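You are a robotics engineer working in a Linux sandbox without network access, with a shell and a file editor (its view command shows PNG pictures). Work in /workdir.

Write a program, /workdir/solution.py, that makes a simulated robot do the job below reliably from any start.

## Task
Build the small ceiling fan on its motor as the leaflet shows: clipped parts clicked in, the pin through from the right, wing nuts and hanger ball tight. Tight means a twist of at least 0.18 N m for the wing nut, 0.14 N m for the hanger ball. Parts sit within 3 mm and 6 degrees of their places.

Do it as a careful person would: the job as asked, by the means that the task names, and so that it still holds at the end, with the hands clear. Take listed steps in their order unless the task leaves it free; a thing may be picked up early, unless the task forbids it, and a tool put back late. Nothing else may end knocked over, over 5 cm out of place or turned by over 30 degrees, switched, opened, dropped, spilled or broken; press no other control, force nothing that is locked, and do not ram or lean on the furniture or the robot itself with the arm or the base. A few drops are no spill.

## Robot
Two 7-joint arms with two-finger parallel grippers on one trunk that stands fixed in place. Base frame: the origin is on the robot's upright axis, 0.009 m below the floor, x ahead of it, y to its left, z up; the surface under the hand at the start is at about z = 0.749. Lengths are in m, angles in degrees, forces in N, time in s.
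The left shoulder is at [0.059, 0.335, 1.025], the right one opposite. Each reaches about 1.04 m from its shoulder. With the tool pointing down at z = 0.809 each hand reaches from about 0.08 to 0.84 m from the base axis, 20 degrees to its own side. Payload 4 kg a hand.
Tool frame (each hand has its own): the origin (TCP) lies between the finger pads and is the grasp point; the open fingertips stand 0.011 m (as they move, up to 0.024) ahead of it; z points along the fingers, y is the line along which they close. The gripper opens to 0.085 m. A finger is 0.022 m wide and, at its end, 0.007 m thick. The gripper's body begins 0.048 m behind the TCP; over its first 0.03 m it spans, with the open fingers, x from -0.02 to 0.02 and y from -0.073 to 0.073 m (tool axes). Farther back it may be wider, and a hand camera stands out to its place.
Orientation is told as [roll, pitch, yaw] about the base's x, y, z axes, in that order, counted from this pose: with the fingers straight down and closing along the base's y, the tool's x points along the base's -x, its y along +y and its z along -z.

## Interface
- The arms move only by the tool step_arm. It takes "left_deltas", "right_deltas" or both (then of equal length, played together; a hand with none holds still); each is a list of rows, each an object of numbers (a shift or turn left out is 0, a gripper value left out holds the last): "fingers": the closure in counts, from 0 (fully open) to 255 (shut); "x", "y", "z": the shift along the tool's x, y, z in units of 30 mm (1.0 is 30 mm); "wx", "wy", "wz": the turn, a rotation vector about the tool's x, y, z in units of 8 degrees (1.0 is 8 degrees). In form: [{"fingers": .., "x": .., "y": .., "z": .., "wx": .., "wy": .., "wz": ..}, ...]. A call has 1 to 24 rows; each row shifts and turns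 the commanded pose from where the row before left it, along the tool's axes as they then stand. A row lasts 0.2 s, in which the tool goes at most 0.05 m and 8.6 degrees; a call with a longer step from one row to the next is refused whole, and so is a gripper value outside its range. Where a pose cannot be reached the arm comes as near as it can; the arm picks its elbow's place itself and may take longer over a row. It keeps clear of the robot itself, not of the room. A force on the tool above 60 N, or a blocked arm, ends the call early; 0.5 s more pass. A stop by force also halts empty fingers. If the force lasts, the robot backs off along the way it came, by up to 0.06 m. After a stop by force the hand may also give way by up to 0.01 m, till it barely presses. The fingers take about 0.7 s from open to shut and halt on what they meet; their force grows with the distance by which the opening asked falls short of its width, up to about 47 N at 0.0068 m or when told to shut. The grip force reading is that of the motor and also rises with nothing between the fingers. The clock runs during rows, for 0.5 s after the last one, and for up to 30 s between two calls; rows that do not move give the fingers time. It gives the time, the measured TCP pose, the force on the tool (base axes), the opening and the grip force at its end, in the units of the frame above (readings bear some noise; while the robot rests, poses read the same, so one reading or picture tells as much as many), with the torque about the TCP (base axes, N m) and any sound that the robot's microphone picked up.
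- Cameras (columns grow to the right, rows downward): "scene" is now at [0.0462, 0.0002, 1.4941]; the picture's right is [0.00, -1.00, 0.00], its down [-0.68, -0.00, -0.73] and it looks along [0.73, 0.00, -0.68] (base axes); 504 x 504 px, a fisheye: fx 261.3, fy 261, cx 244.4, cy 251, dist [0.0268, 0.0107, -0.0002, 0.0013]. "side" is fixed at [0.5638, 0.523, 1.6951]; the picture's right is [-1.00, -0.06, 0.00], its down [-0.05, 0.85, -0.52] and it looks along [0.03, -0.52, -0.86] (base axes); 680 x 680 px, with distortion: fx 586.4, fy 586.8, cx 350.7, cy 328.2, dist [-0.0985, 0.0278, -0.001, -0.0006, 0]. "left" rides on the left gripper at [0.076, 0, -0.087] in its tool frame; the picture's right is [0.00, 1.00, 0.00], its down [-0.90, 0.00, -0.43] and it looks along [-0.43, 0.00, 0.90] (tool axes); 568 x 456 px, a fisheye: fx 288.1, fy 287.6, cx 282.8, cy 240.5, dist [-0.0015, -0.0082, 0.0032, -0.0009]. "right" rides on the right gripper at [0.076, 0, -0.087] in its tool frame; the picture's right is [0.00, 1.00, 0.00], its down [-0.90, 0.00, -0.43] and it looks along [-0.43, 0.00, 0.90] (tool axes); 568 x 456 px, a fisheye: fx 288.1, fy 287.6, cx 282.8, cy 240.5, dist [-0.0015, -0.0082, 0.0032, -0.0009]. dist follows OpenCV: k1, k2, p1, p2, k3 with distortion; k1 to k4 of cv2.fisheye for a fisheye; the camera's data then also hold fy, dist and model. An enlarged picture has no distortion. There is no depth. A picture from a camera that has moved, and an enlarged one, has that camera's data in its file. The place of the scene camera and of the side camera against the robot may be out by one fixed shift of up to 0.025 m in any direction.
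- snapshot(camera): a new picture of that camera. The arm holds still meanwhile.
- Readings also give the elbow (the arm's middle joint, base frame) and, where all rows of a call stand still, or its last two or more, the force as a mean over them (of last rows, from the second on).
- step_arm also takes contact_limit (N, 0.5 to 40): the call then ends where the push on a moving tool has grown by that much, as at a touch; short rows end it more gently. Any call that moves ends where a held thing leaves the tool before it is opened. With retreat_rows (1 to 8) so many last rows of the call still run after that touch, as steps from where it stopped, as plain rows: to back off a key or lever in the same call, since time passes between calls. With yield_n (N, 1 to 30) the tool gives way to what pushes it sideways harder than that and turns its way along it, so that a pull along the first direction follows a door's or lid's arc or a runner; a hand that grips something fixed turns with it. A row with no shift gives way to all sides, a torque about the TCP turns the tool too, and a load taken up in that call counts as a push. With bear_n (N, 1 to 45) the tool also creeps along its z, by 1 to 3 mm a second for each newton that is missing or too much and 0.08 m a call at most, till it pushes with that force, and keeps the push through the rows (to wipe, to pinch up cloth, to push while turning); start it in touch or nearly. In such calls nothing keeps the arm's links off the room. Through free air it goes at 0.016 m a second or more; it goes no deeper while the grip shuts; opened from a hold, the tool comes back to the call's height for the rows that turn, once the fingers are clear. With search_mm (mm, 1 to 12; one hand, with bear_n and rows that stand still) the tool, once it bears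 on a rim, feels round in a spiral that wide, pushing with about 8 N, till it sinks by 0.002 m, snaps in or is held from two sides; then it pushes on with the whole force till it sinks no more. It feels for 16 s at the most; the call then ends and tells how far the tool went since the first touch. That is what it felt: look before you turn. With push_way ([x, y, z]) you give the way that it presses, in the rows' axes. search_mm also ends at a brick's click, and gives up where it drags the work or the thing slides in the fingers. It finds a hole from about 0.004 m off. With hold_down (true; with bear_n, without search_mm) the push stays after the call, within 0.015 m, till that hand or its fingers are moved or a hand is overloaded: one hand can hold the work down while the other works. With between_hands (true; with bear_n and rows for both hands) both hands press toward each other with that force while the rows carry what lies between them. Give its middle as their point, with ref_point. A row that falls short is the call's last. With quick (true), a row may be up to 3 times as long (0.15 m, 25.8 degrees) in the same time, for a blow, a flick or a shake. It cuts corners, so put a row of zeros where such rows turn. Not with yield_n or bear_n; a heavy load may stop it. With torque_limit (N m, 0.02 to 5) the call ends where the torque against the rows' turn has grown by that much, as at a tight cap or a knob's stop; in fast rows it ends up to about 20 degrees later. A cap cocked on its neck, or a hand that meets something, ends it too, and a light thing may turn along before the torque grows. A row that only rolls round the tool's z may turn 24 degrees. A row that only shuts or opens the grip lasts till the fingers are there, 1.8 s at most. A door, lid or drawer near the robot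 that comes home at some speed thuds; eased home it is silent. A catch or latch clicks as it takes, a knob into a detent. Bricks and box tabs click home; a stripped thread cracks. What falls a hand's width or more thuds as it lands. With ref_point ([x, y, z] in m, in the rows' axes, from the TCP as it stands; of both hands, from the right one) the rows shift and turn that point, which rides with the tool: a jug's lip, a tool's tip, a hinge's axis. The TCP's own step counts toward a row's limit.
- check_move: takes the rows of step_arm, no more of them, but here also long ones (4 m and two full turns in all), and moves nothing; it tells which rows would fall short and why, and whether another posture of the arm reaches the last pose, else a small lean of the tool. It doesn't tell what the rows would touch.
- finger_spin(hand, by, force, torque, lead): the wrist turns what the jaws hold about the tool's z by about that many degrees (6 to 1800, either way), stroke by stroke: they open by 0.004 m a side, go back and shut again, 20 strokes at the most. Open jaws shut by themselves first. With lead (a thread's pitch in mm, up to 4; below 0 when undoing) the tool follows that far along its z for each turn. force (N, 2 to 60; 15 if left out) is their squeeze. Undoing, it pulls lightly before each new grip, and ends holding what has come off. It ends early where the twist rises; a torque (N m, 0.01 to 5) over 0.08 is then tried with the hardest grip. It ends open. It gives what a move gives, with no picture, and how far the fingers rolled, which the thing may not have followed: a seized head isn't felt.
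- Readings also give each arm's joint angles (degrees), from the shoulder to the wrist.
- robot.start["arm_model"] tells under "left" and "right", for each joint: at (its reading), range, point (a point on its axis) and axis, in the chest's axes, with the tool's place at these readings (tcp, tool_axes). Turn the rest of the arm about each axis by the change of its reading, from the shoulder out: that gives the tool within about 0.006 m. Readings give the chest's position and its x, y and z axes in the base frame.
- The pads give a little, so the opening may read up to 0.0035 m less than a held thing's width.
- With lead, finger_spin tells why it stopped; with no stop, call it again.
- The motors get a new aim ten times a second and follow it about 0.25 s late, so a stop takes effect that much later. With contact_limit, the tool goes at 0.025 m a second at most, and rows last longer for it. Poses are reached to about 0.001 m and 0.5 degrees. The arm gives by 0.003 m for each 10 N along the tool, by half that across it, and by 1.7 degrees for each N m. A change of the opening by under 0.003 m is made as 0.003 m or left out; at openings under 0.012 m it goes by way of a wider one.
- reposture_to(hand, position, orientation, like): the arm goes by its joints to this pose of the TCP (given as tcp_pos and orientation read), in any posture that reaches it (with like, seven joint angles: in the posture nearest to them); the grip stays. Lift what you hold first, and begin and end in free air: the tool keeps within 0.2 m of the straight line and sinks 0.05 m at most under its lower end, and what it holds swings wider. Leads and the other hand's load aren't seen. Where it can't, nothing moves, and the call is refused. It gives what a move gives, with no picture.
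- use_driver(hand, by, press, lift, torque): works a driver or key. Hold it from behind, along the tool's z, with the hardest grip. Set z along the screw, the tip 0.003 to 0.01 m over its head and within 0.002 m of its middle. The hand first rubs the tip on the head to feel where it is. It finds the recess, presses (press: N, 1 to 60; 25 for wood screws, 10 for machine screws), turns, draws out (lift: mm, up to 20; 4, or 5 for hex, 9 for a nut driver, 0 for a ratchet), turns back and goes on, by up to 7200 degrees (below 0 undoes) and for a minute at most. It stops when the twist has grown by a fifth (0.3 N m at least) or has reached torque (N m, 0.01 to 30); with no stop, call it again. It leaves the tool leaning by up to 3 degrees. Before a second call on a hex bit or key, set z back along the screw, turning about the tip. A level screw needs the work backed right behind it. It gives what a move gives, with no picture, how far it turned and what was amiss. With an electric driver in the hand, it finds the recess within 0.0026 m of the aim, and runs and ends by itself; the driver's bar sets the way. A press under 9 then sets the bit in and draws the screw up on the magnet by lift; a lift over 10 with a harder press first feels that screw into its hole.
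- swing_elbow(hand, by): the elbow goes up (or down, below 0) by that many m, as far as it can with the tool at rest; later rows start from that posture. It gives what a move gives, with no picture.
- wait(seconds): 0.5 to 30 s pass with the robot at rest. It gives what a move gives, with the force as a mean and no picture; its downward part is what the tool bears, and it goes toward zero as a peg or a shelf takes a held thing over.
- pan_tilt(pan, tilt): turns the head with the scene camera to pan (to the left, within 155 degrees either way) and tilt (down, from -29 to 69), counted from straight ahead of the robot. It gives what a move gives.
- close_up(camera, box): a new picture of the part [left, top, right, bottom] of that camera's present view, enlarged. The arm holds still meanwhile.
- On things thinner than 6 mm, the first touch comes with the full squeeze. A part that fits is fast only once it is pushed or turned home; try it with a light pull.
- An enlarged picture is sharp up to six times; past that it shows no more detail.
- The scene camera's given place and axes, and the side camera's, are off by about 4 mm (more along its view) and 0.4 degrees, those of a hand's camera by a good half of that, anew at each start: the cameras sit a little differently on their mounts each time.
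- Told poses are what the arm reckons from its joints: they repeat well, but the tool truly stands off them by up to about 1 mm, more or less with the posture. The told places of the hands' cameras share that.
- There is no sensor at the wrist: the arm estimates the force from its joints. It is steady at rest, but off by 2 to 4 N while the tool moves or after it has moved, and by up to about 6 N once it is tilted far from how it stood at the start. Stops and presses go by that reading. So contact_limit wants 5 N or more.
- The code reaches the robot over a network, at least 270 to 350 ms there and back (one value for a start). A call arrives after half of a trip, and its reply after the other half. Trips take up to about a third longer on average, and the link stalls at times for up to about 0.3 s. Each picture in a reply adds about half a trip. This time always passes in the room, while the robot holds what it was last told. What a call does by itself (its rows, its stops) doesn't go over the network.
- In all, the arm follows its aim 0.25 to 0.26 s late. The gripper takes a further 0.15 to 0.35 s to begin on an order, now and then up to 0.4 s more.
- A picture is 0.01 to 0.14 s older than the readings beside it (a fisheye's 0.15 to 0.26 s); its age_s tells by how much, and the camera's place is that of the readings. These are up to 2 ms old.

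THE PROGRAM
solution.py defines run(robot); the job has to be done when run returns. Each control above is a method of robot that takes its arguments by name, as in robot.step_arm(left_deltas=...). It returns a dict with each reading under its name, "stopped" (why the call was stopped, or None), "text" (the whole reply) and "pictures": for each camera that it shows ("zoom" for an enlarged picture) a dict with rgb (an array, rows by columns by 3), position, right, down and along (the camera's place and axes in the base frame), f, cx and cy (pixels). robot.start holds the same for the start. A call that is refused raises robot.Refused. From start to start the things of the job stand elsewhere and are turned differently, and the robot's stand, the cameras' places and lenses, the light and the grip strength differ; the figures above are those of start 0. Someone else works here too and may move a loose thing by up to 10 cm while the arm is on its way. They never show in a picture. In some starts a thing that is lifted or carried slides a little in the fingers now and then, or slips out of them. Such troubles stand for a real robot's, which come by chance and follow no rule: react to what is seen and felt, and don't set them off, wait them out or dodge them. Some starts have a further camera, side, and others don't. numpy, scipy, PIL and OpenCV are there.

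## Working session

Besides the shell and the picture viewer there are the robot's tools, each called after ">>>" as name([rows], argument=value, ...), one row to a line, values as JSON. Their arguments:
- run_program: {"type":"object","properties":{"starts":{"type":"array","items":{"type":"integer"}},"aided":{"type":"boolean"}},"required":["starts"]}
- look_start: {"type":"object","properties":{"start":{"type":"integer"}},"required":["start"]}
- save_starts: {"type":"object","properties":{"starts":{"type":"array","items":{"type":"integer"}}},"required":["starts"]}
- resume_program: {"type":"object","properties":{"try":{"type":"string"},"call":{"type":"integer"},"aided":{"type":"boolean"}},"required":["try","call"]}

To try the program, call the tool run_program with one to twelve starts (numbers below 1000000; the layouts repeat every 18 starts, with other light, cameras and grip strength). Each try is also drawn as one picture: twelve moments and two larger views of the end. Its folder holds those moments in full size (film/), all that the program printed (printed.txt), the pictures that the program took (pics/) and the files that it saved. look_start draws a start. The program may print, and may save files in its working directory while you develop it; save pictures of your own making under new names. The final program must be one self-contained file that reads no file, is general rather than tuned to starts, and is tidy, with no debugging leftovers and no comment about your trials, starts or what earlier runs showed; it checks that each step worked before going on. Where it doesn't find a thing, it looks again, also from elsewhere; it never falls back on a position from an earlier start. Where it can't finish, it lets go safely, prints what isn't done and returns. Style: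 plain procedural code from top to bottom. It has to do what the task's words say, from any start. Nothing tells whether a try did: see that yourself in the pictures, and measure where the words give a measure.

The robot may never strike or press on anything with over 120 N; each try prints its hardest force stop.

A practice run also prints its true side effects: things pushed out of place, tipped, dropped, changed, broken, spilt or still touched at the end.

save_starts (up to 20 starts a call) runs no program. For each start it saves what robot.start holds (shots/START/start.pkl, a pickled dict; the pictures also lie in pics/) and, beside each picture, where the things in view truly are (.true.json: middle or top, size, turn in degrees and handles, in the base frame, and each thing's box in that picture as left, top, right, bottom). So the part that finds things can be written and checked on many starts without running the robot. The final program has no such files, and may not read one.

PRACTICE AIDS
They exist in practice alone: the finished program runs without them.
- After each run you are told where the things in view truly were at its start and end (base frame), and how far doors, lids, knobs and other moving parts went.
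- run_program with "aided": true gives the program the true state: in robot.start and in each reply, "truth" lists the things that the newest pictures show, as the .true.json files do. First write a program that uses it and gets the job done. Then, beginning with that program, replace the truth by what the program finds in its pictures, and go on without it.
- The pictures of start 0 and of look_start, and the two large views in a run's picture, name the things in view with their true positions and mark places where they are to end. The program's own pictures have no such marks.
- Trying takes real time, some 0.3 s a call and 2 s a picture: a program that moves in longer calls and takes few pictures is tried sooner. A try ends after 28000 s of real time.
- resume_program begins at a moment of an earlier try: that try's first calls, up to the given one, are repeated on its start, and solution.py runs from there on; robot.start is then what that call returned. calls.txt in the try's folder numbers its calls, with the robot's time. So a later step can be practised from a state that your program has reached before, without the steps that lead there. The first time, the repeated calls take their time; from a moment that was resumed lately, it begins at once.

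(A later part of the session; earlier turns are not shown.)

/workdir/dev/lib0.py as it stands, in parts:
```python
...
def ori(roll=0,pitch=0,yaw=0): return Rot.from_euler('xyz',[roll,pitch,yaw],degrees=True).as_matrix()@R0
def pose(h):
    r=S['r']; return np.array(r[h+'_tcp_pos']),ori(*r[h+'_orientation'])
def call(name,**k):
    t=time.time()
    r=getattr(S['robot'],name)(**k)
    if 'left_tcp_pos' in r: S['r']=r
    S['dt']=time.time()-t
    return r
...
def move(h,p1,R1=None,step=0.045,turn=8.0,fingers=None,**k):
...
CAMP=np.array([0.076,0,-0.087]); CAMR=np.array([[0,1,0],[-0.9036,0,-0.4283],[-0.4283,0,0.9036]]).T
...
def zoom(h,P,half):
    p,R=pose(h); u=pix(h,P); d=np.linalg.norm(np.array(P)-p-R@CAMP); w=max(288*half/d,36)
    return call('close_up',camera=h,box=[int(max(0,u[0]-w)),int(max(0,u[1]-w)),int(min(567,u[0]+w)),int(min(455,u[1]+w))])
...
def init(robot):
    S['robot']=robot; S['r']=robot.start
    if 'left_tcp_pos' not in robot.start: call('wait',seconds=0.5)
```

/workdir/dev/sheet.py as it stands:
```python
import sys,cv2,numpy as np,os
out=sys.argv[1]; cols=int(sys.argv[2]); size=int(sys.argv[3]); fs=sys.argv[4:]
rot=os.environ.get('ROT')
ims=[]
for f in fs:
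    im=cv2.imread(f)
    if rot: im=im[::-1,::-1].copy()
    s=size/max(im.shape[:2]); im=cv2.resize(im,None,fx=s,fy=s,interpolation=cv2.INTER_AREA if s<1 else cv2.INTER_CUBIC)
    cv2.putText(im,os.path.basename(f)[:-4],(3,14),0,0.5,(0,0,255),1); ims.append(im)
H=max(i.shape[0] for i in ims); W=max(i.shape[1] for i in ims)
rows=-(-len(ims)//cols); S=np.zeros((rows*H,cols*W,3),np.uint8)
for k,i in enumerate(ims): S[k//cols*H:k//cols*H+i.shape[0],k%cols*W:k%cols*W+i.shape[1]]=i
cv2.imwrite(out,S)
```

View /workdir/my/a.png

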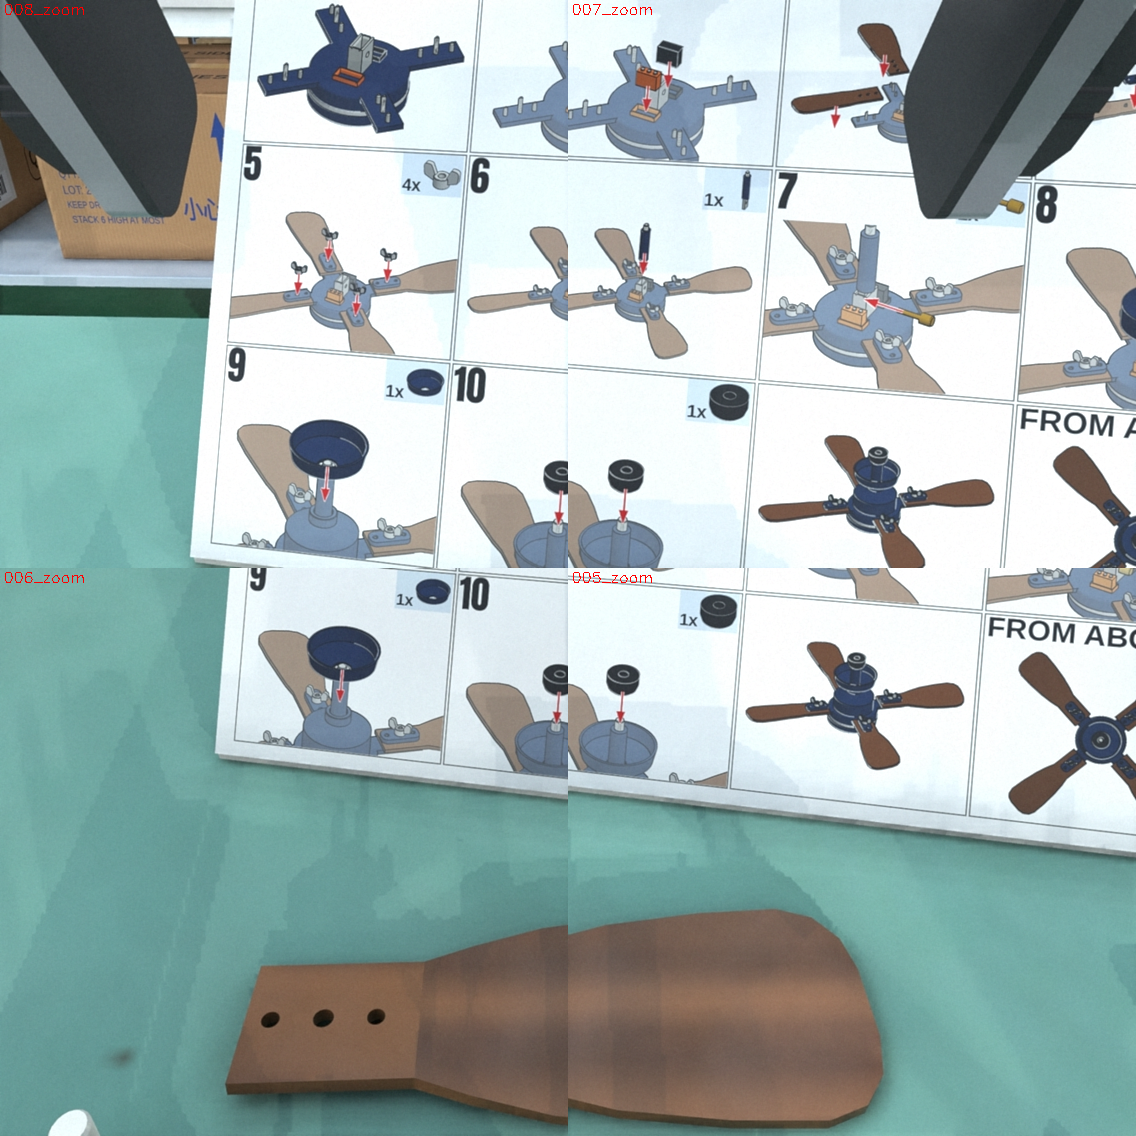

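View /workdir/my/b.png

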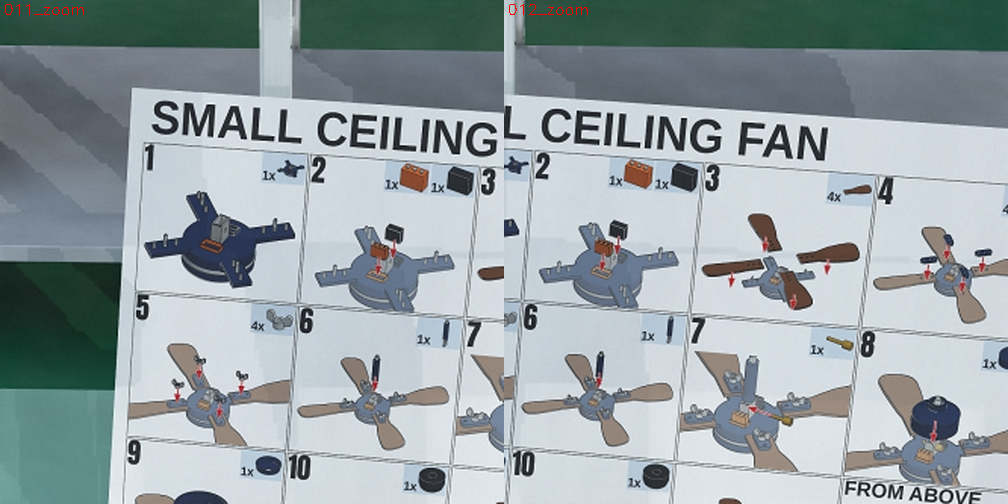

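```bash
cd /workdir; cat > dev/u.py <<'E'
import json,numpy as np,cv2
np.set_printoptions(suppress=True,precision=4,linewidth=160)
def load(f):
    f=f.replace('.png','')
    d=json.load(open(f+'.json')); d={k:(np.array(v) if isinstance(v,list) else v) for k,v in d.items()}
    d['rgb']=cv2.imread(f+'.png')[:,:,::-1].copy(); return d
def ray(d,u,v):
    return d['along']+d['right']*(u-d['cx'])/d['f']+d['down']*(v-d['cy'])/d['f']
def onz(d,u,v,z):
    r=ray(d,u,v); return d['position']+r*(z-d['position'][2])/r[2]
E
cd dev; python3 -c "
from u import *
d=load('../runs/002_start0/pics/003_zoom')
for n,p in dict(yoke=(347,260,.82),top=(349,300,.795),org=(125,368,.76),blk=(382,627,.76),s1=(246,168,.81),s2=(478,183,.81),s3=(210,366,.81),s4=(458,386,.81)).items(): print(n,onz(d,*p))
d=load('../runs/002_start0/pics/004_zoom')
for n,p in dict(ball=(400,168,.77),clamp=(85,387,.769),rod=(334,268,.88)).items(): print(n,onz(d,*p))
"
```

```text
yoke [ 0.6615 -0.0588  0.82  ]
top [ 0.661 -0.051  0.795]
org [ 0.7776 -0.0239  0.76  ]
blk [0.6314 0.1138 0.76  ]
s1 [ 0.7209 -0.12    0.81  ]
s2 [ 0.5989 -0.1179  0.81  ]
s3 [0.7244 0.0016 0.81  ]
s4 [0.6013 0.0053 0.81  ]
ball [ 0.589  -0.4961  0.77  ]
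clamp [ 0.7745 -0.2919  0.769 ]
rod [ 0.6196 -0.2916  0.88  ]
```

```bash
cd /workdir; cat dev/lib0.py - > solution.py <<'E'
def run(robot):
    init(robot)
    move('left',[0.45,0.45,1.03])
    out={}
    def views(h,name,P,half,lst):
        for (ro,pi,ya,d) in lst:
            R=ori(ro,pi,ya)
            t=np.array(P)-R@(CAMP+CAMR[:,2]*d)
            p,_=pose(h)
            if np.linalg.norm(p[:2]-t[:2])>0.05:
                z=max(0.95,t[2])
                if p[2]<z: move(h,[p[0],p[1],z])
                move(h,[t[0],t[1],z],R)
            move(h,t,R); call('wait',seconds=0.6)
            r=zoom(h,P,half); out.setdefault(name,[]).append(r['pictures']['zoom'])
    M=[0.668,-0.057,0.80]
    views('right','motor',M,0.10,[(0,25,0,0.26),(0,-20,0,0.26),(0,-20,90,0.26)])
    views('right','yoke',[0.668,-0.057,0.805],0.042,[(0,25,0,0.2),(0,-25,0,0.2),(0,-25,90,0.2),(0,-35,45,0.2)])
    views('right','arm',[0.606,-0.118,0.80],0.035,[(0,25,0,0.18),(0,-35,-45,0.2)])
    views('right','orange',[0.785,-0.024,0.756],0.028,[(0,25,0,0.2),(0,-20,90,0.21)])
    views('right','nut',[0.729,-0.211,0.756],0.024,[(0,25,0,0.17),(0,-20,-38,0.19),(0,-10,110,0.19)])
    views('right','clamp',[0.782,-0.291,0.766],0.035,[(0,25,0,0.17),(0,-20,90,0.19)])
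    views('right','pin',[0.656,-0.385,0.757],0.032,[(0,25,90,0.27),(0,-10,110,0.22)])
    views('right','rod',[0.627,-0.293,0.818],0.08,[(0,-40,0,0.28),(0,-40,90,0.28)])
    views('right','ball',[0.596,-0.496,0.76],0.03,[(0,25,0,0.18),(0,-35,30,0.22)])
    views('right','canopy',[0.473,-0.419,0.766],0.06,[(0,25,0,0.2),(0,-35,30,0.24)])
    views('right','cover',[0.509,-0.262,0.777],0.06,[(0,25,0,0.22),(0,-35,0,0.24)])
    move('right',[0.45,-0.4,1.03],ori())
    views('left','black',[0.638,0.114,0.756],0.028,[(0,25,0,0.17),(0,-20,0,0.2),(0,-20,-90,0.2)])
    views('left','blade',[0.519,0.289,0.768],0.11,[(0,25,0,0.27),(0,-35,0,0.27),(0,-35,-90,0.27)])
    views('left','root',[0.519,0.225,0.768],0.04,[(0,25,0,0.18),(0,-35,0,0.22)])
    pickle.dump(out,open('views0.pkl','wb'))
    print('\n'*30)
E
```

```text
(no output)
```

>>> run_program(starts=[0])

```text
start 0: the program ran to its end; ended at 246 s after 163 calls; force stops 0; side effects: none; picture: runs/005_start0/film.png
truly, at the start (base frame, m): small blade middle [0.519, 0.289, 0.768], turned 89.0 degrees; blade clamp middle [0.782, -0.291, 0.766], turned -1.0 degrees; small blade middle [0.864, -0.032, 0.754], turned -87.0 degrees; blade clamp middle [0.786, -0.352, 0.766], turned -1.0 degrees; small blade middle [0.661, 0.242, 0.764], turned 126.0 degrees; blade clamp middle [0.784, -0.409, 0.766], turned -4.0 degrees; small blade middle [0.883, 0.294, 0.754], turned -73.0 degrees; blade clamp middle [0.779, -0.459, 0.766], turned -1.0 degrees; short downrod middle [0.627, -0.293, 0.818], turned -91.0 degrees; clevis pin middle [0.656, -0.385, 0.757], turned 37.0 degrees; yoke cover middle [0.509, -0.262, 0.777], turned 12.0 degrees; ceiling canopy middle [0.473, -0.419, 0.766], turned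 -6.0 degrees; wing nut middle [0.729, -0.211, 0.756], turned 52.0 degrees; wing nut middle [0.707, -0.309, 0.756], turned -94.0 degrees; wing nut middle [0.705, -0.363, 0.756], turned -72.0 degrees; wing nut middle [0.693, -0.439, 0.756], turned 105.0 degrees
truly, at the end (base frame, m): small blade middle [0.519, 0.289, 0.768], turned 89.0 degrees; blade clamp middle [0.782, -0.291, 0.766], turned -1.0 degrees; small blade middle [0.864, -0.032, 0.754], turned -87.0 degrees; blade clamp middle [0.786, -0.352, 0.766], turned -1.0 degrees; small blade middle [0.661, 0.242, 0.764], turned 126.0 degrees; blade clamp middle [0.784, -0.409, 0.766], turned -4.0 degrees; small blade middle [0.883, 0.294, 0.754], turned -73.0 degrees; blade clamp middle [0.779, -0.459, 0.766], turned -1.0 degrees; short downrod middle [0.627, -0.293, 0.818], turned -91.0 degrees; clevis pin middle [0.656, -0.385, 0.757], turned 37.0 degrees; yoke cover middle [0.509, -0.262, 0.777], turned 12.0 degrees; ceiling canopy middle [0.473, -0.419, 0.766], turned -6.0 degrees; wing nut middle [0.729, -0.211, 0.756], turned 52.0 degrees; wing nut middle [0.707, -0.309, 0.756], turned -94.0 degrees; wing nut middle [0.705, -0.363, 0.756], turned -72.0 degrees; wing nut middle [0.693, -0.439, 0.756], turned 105.0 degrees
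 left [0.638  0.1551 0.95  ] err [-14.8 -13.7  -2. ] [1.00e-01 3.00e-02 3.14e+01] [0.2, -0.6, -0.4] [-16.1, 86.6, -124.6, 80.4, 94.6, 104.9, 175.0] t 201.4 dt 1.5
move left [0.638  0.1551 0.8408] err [-14.9 -12.7 105.6] [1.00e-01 3.00e-02 3.09e+01] [0.7, -1.8, 0.5] [-17.6, 84.9, -121.2, 80.4, 91.7, 101.7, 175.6] t 203.3 dt 1.0
move left [0.6232 0.1425 0.95  ] err [ 0.6 -0.3  0. ] [-0.   0.   0.5] [-1.3, -1.9, -0.9] [-17.5, 84.5, -121.2, 80.0, 91.5, 101.8, 175.2] t 207.1 dt 0.7
move left [0.5494 0.289  0.95  ] err [ 1.   0.6 -0.1] [ 0.   0.  -0.2] [-0.4, -0.1, -1.2] [-18.0, 64.4, -72.2, 52.9, 45.4, 113.5, 145.6] t 210.7 dt 1.4
move left [0.5494 0.289  0.927 ] err [-0.2 -0.1  0.1] [ 0.09 -0.   -0.24] [-0.4, 0.5, -1.0] [-18.7, 65.7, -71.6, 55.6, 45.8, 110.7, 144.9] t 211.7 dt 0.4
move left [0.5491 0.2887 0.95  ] err [0.4 0.3 0.8] [-0.  -0.1 -0. ] [-0.2, 1.0, -1.1] [-18.1, 64.0, -71.7, 53.3, 44.9, 113.1, 145.6] t 214.7 dt 0.4
move left [0.3965 0.289  0.95  ] err [ 0.  -0.2 -0.2] [0.08 0.3  0.06] [-0.2, -1.1, 0.7] [-74.0, 21.5, -105.4, 143.3, 80.7, 35.8, 86.5] t 218.1 dt 1.2
move left [0.3965 0.289  0.8738] err [ 1.3 -0.2 61.5] [0.08 0.3  0.06] [1.3, -0.7, 0.9] [-75.0, 9.6, -94.2, 145.0, 86.6, 18.9, 83.0] t 219.9 dt 0.7
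move left [0.3978 0.2887 0.95  ] err [ 0.  -0.4  0.1] [-0.08 -0.    0.04] [-0.5, -0.7, -1.1] [-81.0, 15.4, -105.7, 143.0, 77.8, 27.1, 91.1] t 222.9 dt 0.5
move left [0.519  0.4115 0.95  ] err [-45.  -45.8  -0.4] [-0.24  0.1  33.18] [1.5, -1.7, -0.4] [-48.3, 104.5, -151.8, 113.7, 81.2, 116.8, 175.5] t 226.6 dt 1.6
move left [0.519  0.4115 0.8738] err [-44.9 -45.5  76.3] [-0.12  0.05 33.24] [1.5, -1.6, -0.3] [-48.3, 104.4, -151.7, 113.7, 81.2, 116.8, 175.4] t 227.7 dt 0.8
move left [0.55  0.225 0.95 ] err [-0.3 -0.2  0. ] [ 0.36  0.3  -0.17] [-0.6, -0.4, -1.0] [-11.2, 66.8, -76.5, 50.1, 47.5, 115.0, 138.5] t 232.7 dt 1.4
move left [0.55  0.225 0.837] err [ 0.1 -1.  -0.1] [-0.09 -0.1   0.14] [-1.7, 0.5, -2.3] [-13.3, 72.6, -69.0, 59.3, 47.7, 100.7, 138.6] t 234.2 dt 0.6
move left [0.55   0.2242 0.95  ] err [ 0.6  1.2 -1.5] [-0.   0.1 -0. ] [-0.6, -0.6, -1.1] [-11.3, 64.9, -71.5, 50.8, 43.6, 112.3, 140.3] t 238.3 dt 0.9
move left [0.4399 0.225  0.95  ] err [-0.7 -0.3  0. ] [-0.25 -0.1  -0.07] [-0.1, -1.8, 1.1] [-39.4, 18.3, -79.1, 135.1, 80.1, 37.0, 79.3] t 241.1 dt 1.1
move left [0.4399 0.225  0.8491] err [0.5 0.5 1.1] [ 0.25 -0.   -0.03] [-0.1, -0.5, 1.2] [-15.7, 39.5, -61.1, 143.8, 112.3, 54.8, 45.3] t 243.3 dt 1.2
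```

```bash
cd /workdir; d=$(ls -d runs/* | tail -1); ls $d; grep -c . $d/printed.txt; grep STOP $d/printed.txt; ls $d/pics/*zoom.png | wc -l
```

```text
calls.txt
film
film.png
pics
printed.txt
solution.py
views0.pkl
95
34
```

```bash
cd /workdir; f=($(ls runs/005_start0/pics/*zoom.png)); ROT=1 python3 dev/sheet.py my/a.png 3 568 ${f[@]:0:9}; ROT=1 python3 dev/sheet.py my/b.png 3 568 ${f[@]:9:9}; ROT=1 python3 dev/sheet.py my/c.png 4 450 ${f[@]:18:16}
```

```text
(no output)
```

View /workdir/my/a.png

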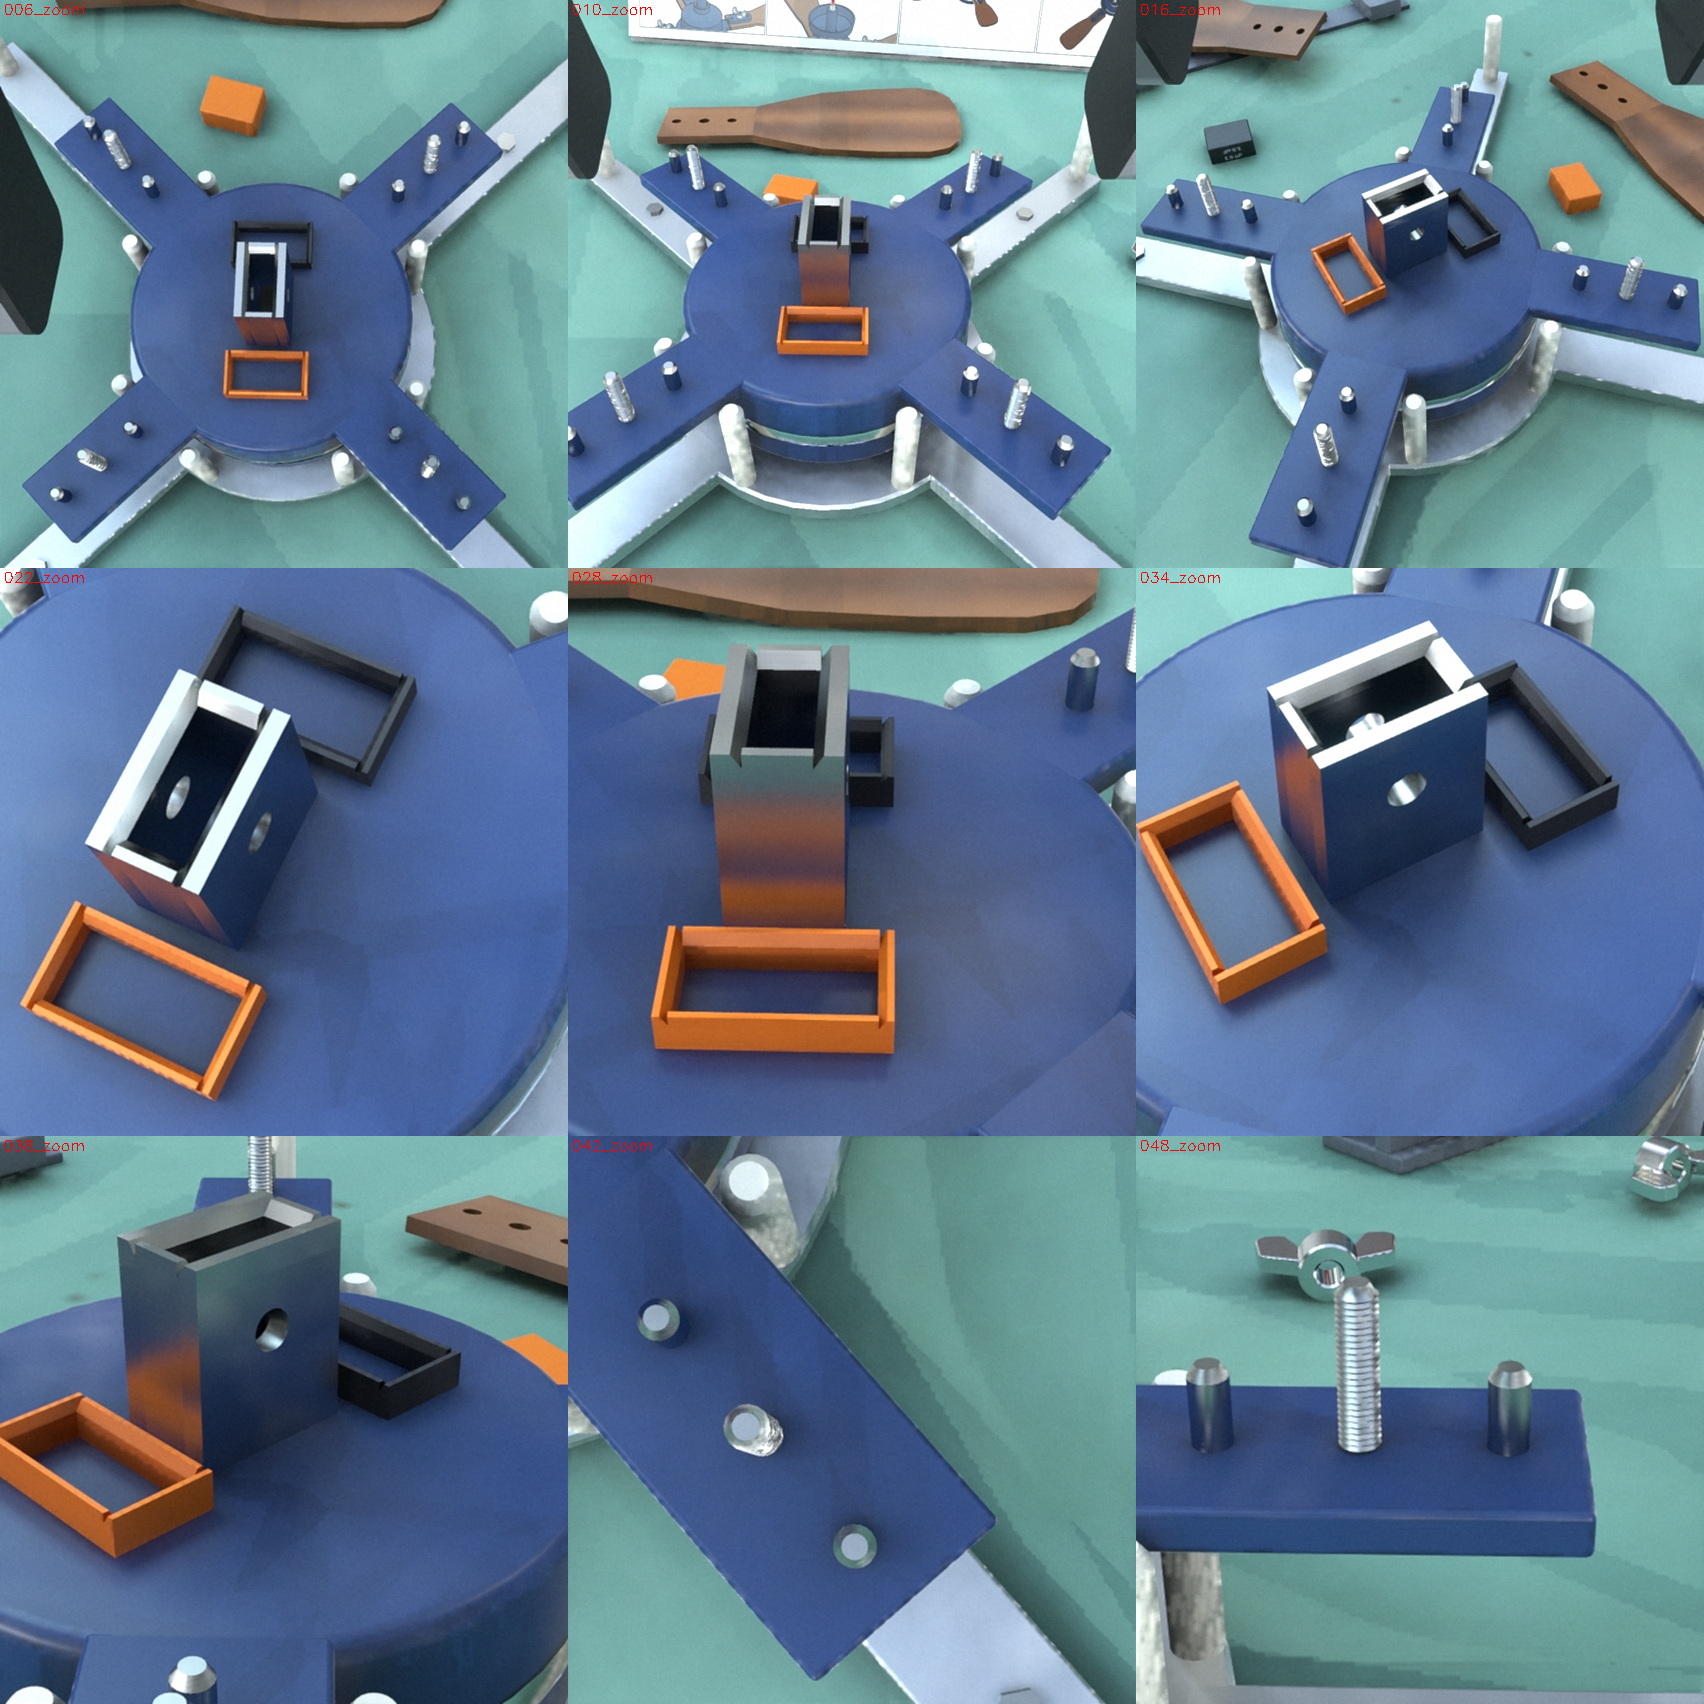

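View /workdir/my/b.png

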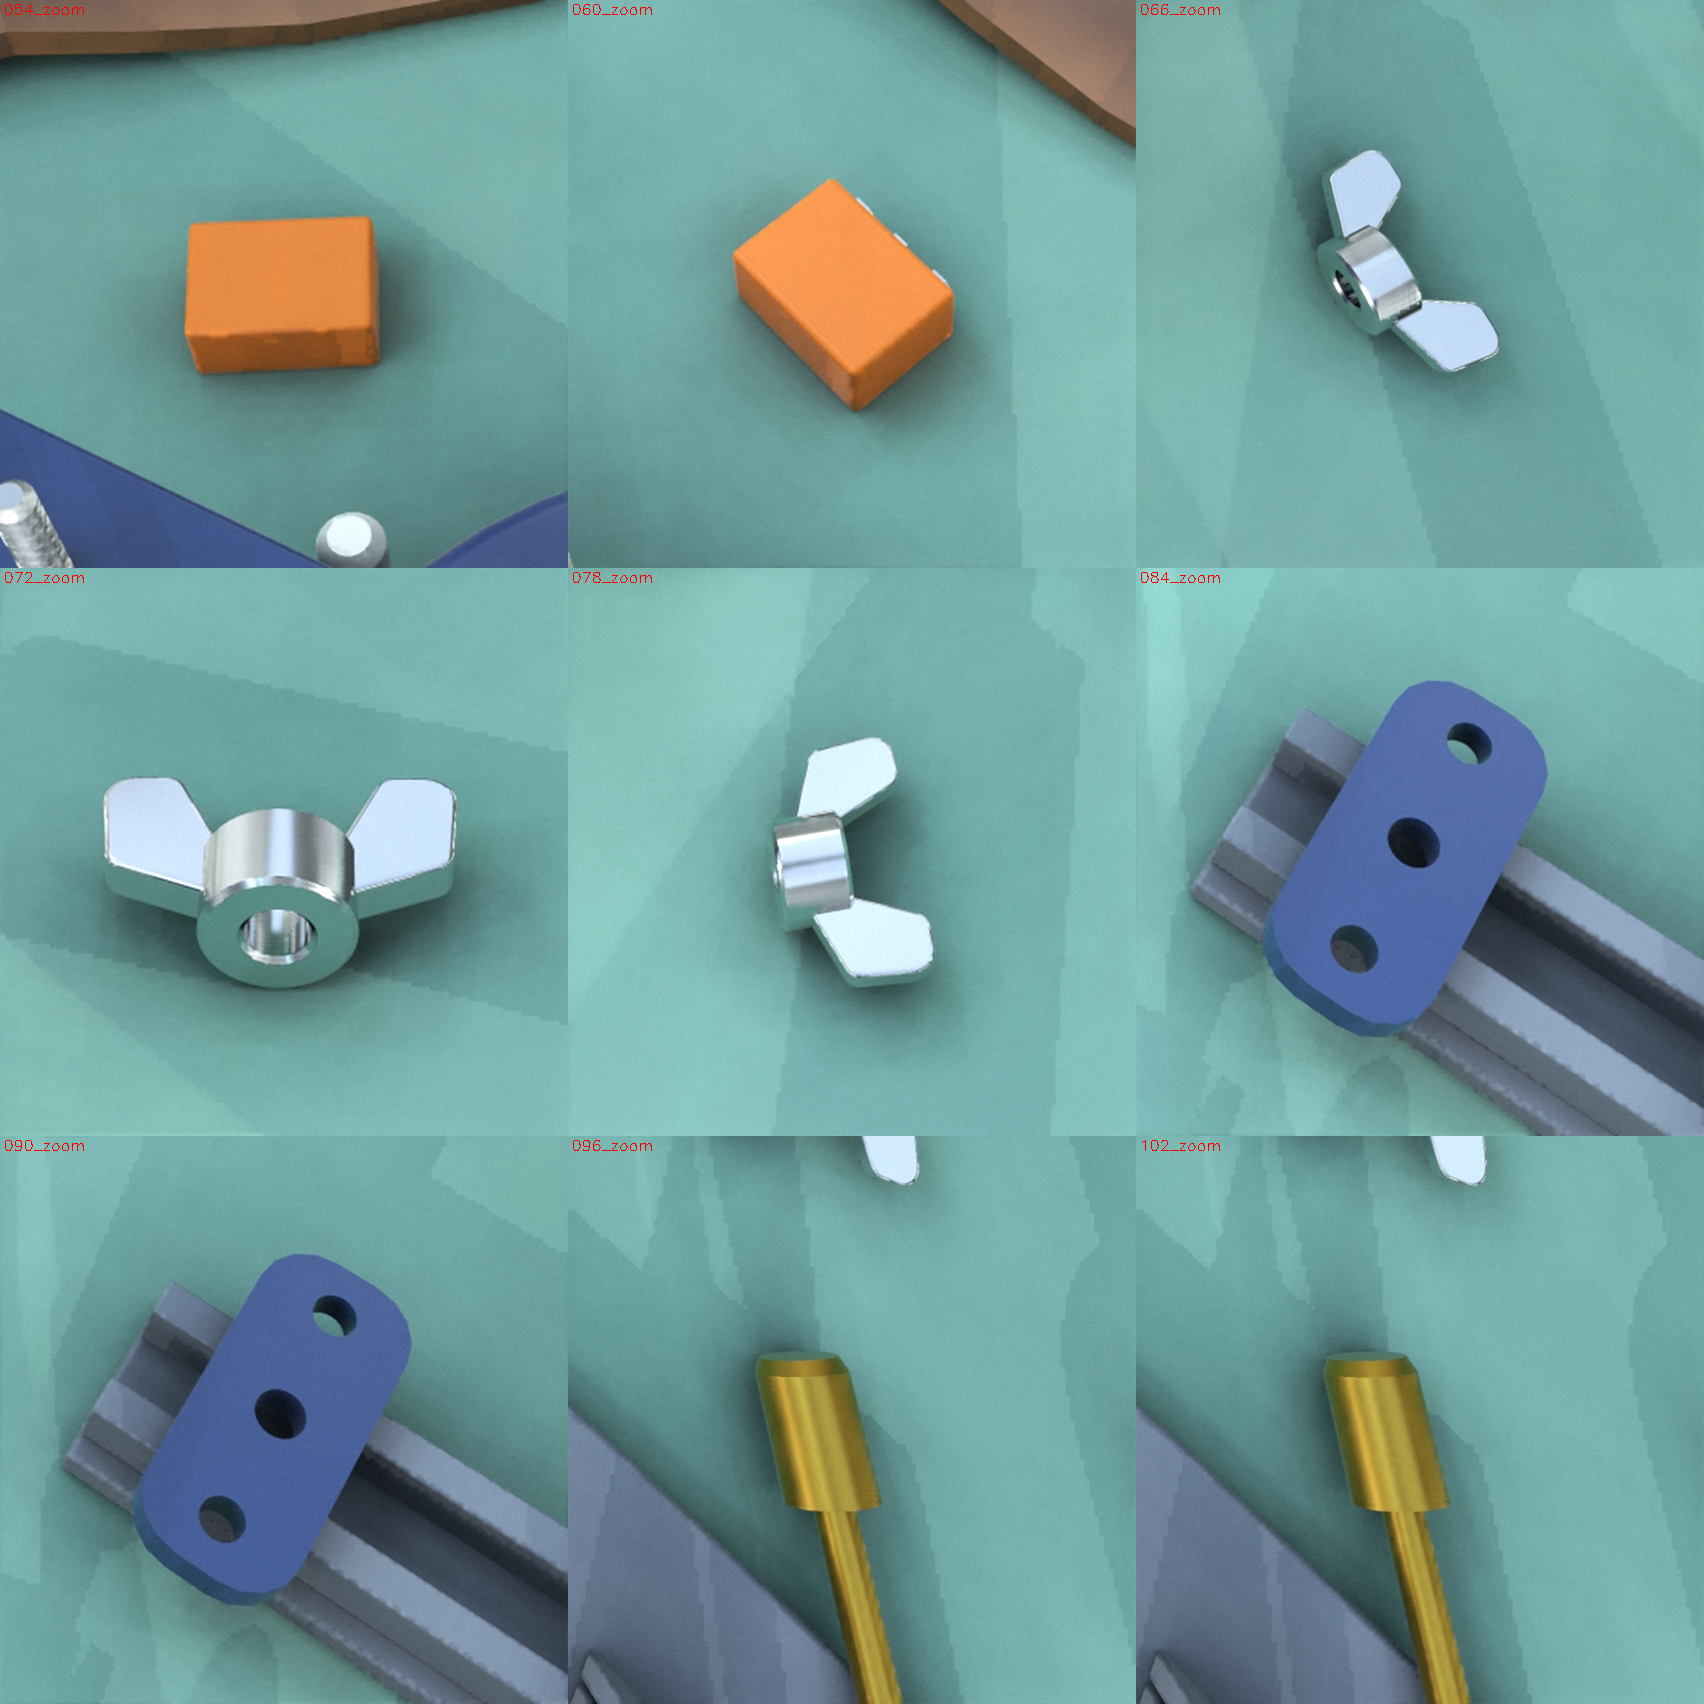

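View /workdir/my/c.png

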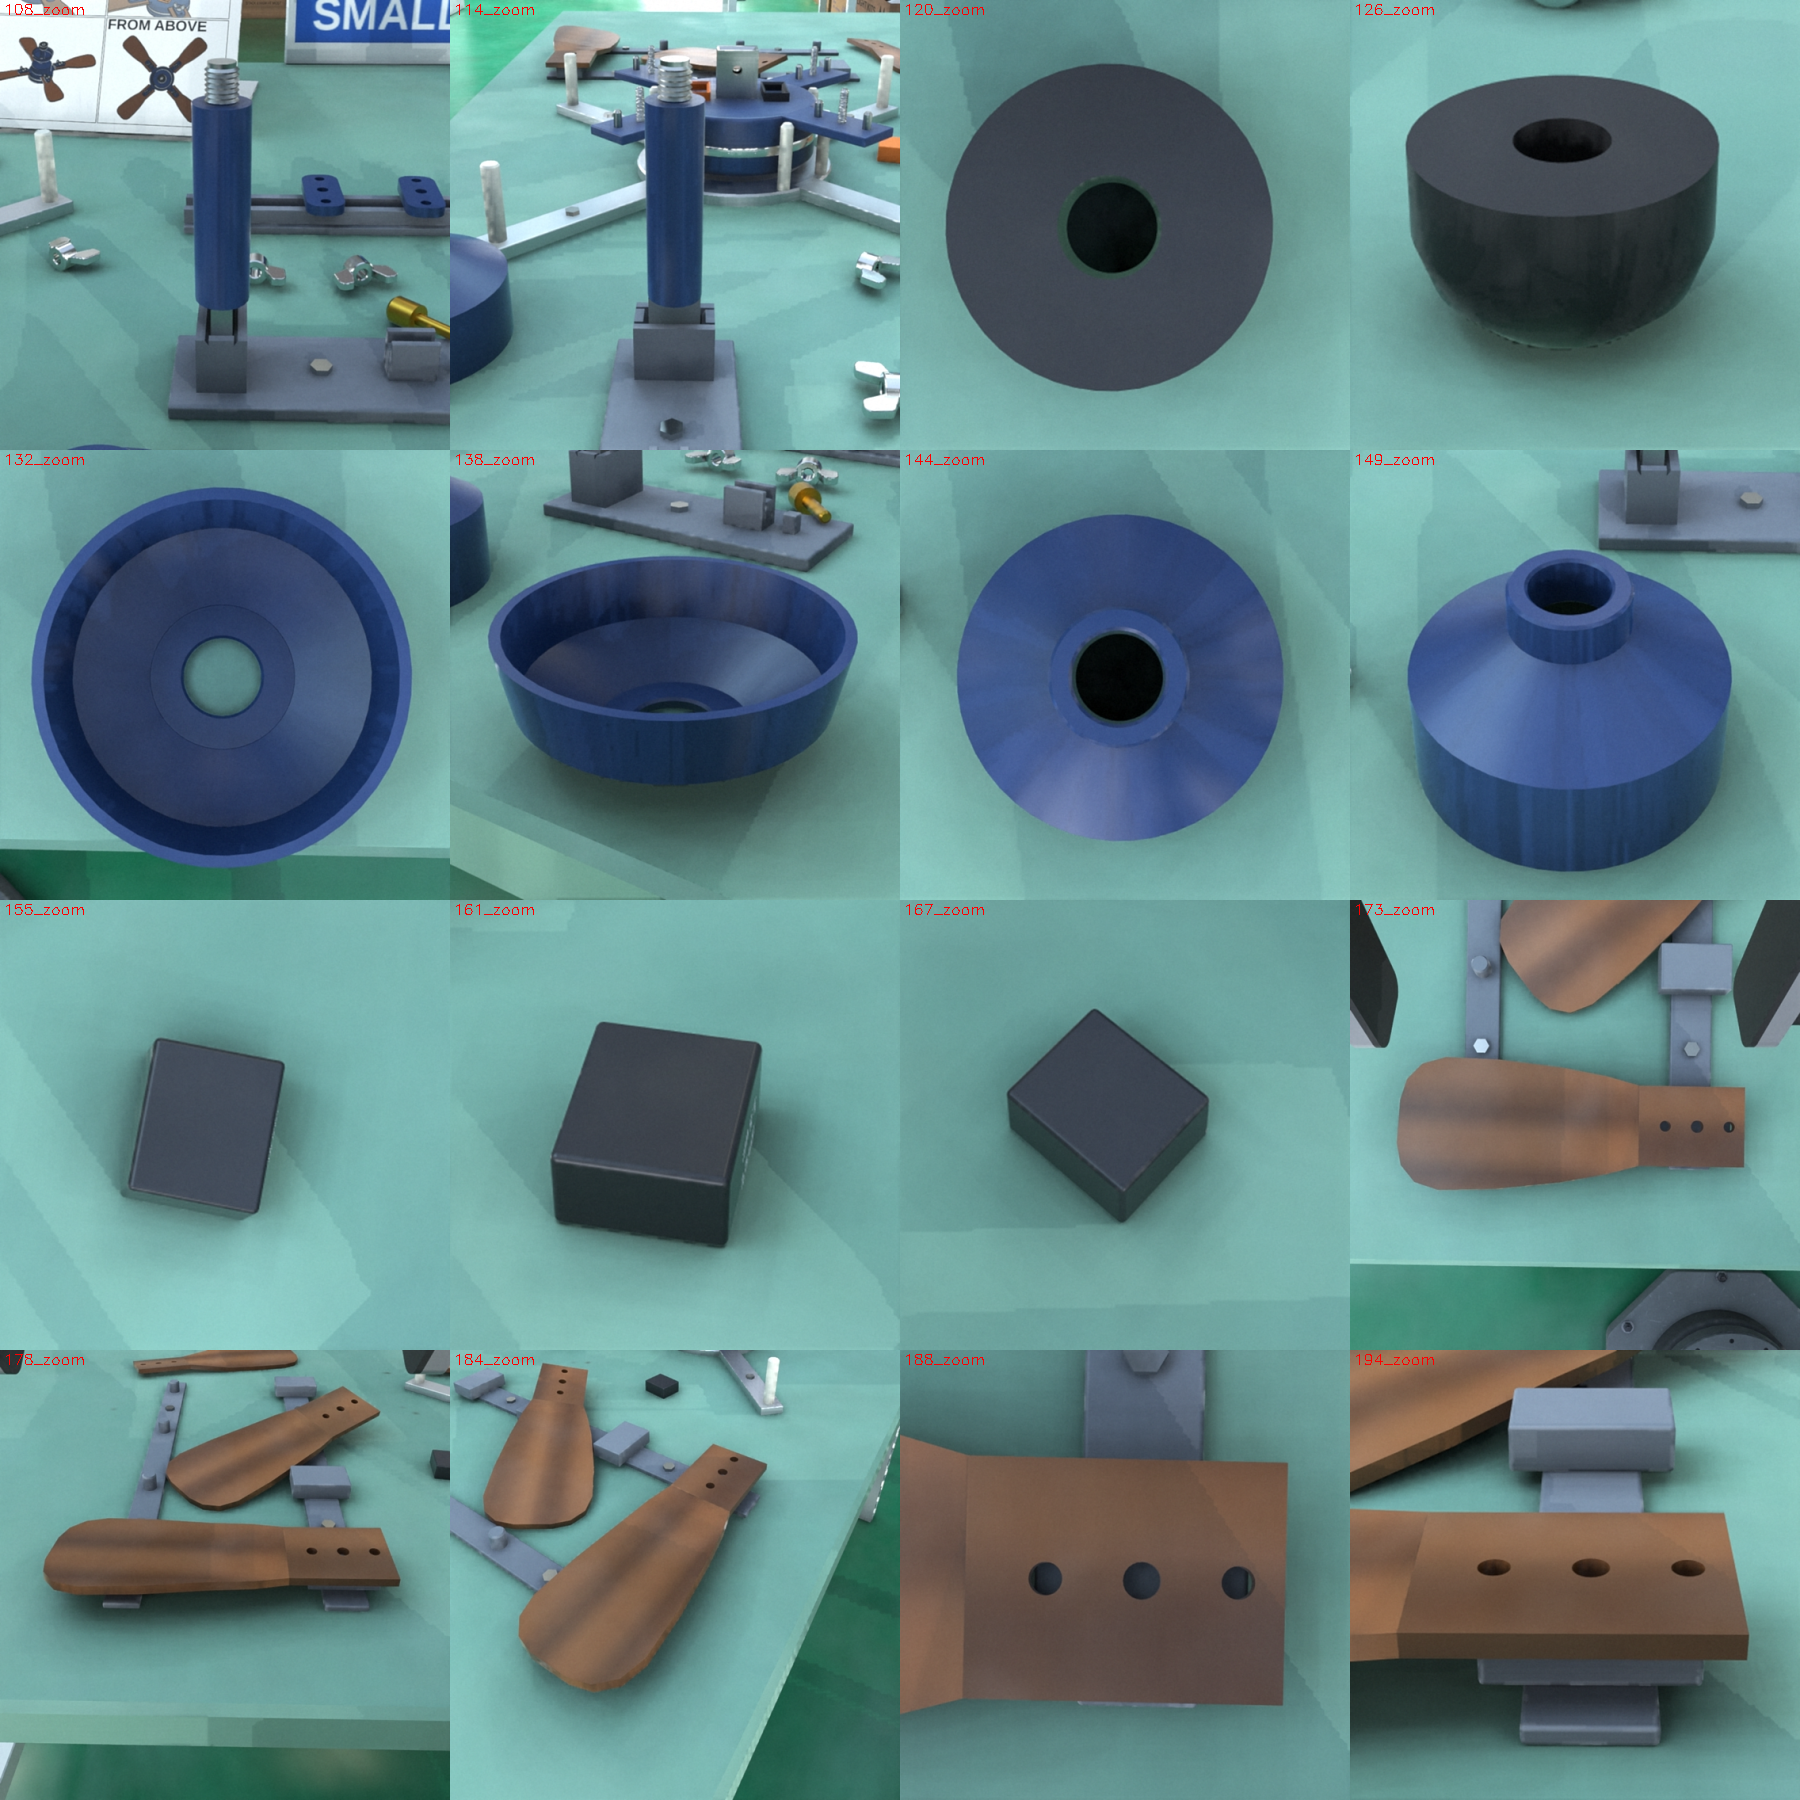

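```bash
cd /workdir
cd dev; cat > b0.py <<'E'
from u import *
from scipy.optimize import least_squares
from scipy.spatial.transform import Rotation as Rot
O={
'022':((0,568),dict(ofl=(77,902),ofr=(266,989),onr=(213,1096),onl=(21,1003),yfl=(182,670),yfr=(290,714),ynr=(198,893),ynl=(86,846),bfl=(234,606),bfr=(416,678),bnr=(366,774),hole=(259,832))),
'028':((568,568),dict(ofl=(668,926),ofr=(894,930),onr=(894,1021),onl=(652,1017),onrb=(893,1053),yfl=(729,645),yfr=(849,646),ynr=(845,757),ynl=(711,755),bfr=(893,717),bnr=(894,778),fr0=(1085,652))),
'034':((1136,568),dict(yfl=(1430,621),yfr=(1487,692),ynr=(1319,768),ynl=(1267,689),ofl=(1235,782),ofr=(1326,928),onr=(1220,980),onrb=(1223,1003),onl=(1138,830),bfl=(1514,661),bfr=(1618,782),bnr=(1530,826),hole=(1406,789))),
'038':((0,1136),dict(ynl=(118,1238),ynr=(198,1271),yfr=(340,1216),ofl=(79,1394),ofr=(212,1471),onr=(111,1519),onrb=(116,1556),bfr=(459,1353),bnr=(388,1387),hole=(272,1330),nr0=(191,1667))),
'006':((0,0),dict(nr0=(395,433),nr1=(430,469),nr2=(464,503),nl0=(130,428),nl1=(86,457),nl2=(57,494),fl0=(148,183),fl1=(110,135),fl2=(89,121),fr0=(398,185),fr1=(434,141),fr2=(464,127),onl=(224,398),ofr=(308,352),e1=(505,496),e2=(451,549))),
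'010':((568,0),dict(nr0=(970,373),nr1=(1023,385),nr2=(1066,442),nl0=(670,368),nl1=(612,377),fl0=(719,187),fl1=(692,149),fl2=(673,153),fr0=(947,190),fr1=(976,152),fr2=(998,155),e1=(1111,450))),
'016':((1136,0),dict(nr0=(1347,393),nr1=(1323,430),nr2=(1304,507),nl0=(1246,204),nl1=(1202,179),nl2=(1172,189),fr0=(1582,271),fr1=(1636,263),fr2=(1681,290),fl0=(1447,129),fl1=(1456,87))),
'042':((568,1136),dict(nr0=(657,1318),nr1=(745,1427),nr2=(854,1546),e1=(995,1522),e2=(815,1680))),
'048':((1136,1136),dict(nr0=(1207,1363),nr1=(1356,1282),nr2=(1511,1366),e1=(1580,1389),e2=(1595,1517))),
}
names=sorted({k for o in O.values() for k in o[1]}); D={k:load(f'../runs/005_start0/pics/{k}_zoom') for k in O}
def res(x,ret=False):
    r=[];P=x[7:7+3*len(names)].reshape(-1,3); E=x[7+3*len(names):].reshape(-1,3)
    for i,(k,(off,o)) in enumerate(O.items()):
        d=D[k]; R=np.c_[d['right'],d['down'],d['along']]; p=d['position']+R@x[:3]/1000+E[i]/1000; R=R@Rot.from_rotvec(np.radians(x[3:6])).as_matrix()
        for n,uv in o.items():
            v=R.T@(P[names.index(n)]/1000-p); f=d['f']*(1+x[6]/100)
            r+=[f*v[0]/v[2]+d['cx']-(567-(uv[0]-off[0])),f*v[1]/v[2]+d['cy']-(567-(uv[1]-off[1]))]
    if ret: return np.array(r)
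    return np.r_[r,E.ravel()/0.3]
x0=np.r_[np.zeros(7),np.tile([668,-57,800],len(names)),np.zeros(3*len(O))]
s=least_squares(res,x0); x=s.x
print(x[:7],res(x,True).std()); print(x[7+3*len(names):].reshape(-1,3).round(2))
P=dict(zip(names,x[7:7+3*len(names)].reshape(-1,3)))
c=np.mean([P[a+'0'] for a in ['nr','nl','fr','fl']],0); ax=P['fl1']+P['fr1']-P['nl1']-P['nr1']; a=np.arctan2(ax[1],ax[0]); c[2]=P['onrb'][2]
print(c,np.degrees(a)); R=Rot.from_rotvec([0,0,a]).as_matrix()
for n in names: q=R.T@(P[n]-c); print(n,q.round(1),np.hypot(*q[:2]).round(1),end=' | ')
E
python3 b0.py
```

```text
[-1.8396  0.5753  4.7498 -0.3176  0.3828 -0.1996 -0.0582] 0.9747382069383017
[[-0.19 -0.12 -0.22]
 [-0.17 -0.08 -0.07]
 [-0.1  -0.16  0.06]
 [-0.02  0.17 -0.1 ]
 [ 0.3  -0.25  0.09]
 [ 0.32 -0.02  0.32]
 [ 0.01  0.33  0.36]
 [-0.16  0.01  0.11]
 [ 0.    0.11 -0.55]]
[666.1638 -48.2367 802.9008] -0.9904348549757305
bfl [35.2 16.2  5. ] 38.8 | bfr [ 34.8 -15.    6.1] 37.9 | bnr [ 18.1 -15.    6. ] 23.5 | e1 [-69.  -89.1  -0.1] 112.7 | e2 [-89.3 -68.7  -0.6] 112.7 | fl0 [48.1 47.9 10.6] 67.9 | fl1 [60.8 60.2 21.5] 85.5 | fl2 [74.2 73.   9.8] 104.1 | fr0 [ 48.1 -48.   11.1] 67.9 | fr1 [ 60.4 -60.5  20.9] 85.5 | fr2 [ 72.9 -73.   11. ] 103.2 | hole [ 0.6 -7.9 18.8] 7.9 | nl0 [-48.2  48.   10.9] 68.0 | nl1 [-60.6  59.8  21.6] 85.1 | nl2 [-72.3  72.4  11.2] 102.3 | nr0 [-48.  -47.9  10.2] 67.8 | nr1 [-60.5 -60.1  20.7] 85.3 | nr2 [-72.7 -72.5  10.3] 102.7 | ofl [-17.   15.7   5.9] 23.2 | ofr [-17.  -15.2   6.1] 22.8 | onl [-33.6  15.7   5.4] 37.1 | onr [-33.7 -15.1   5.9] 36.9 | onrb [-33.6 -14.9   0. ] 36.8 | yfl [14.2  8.8 31.7] 16.7 | yfr [14.  -8.1 32.3] 16.2 | ynl [-13.1   8.6  31.9] 15.7 | ynr [-12.9  -8.1  31.9] 15.3 | 
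```

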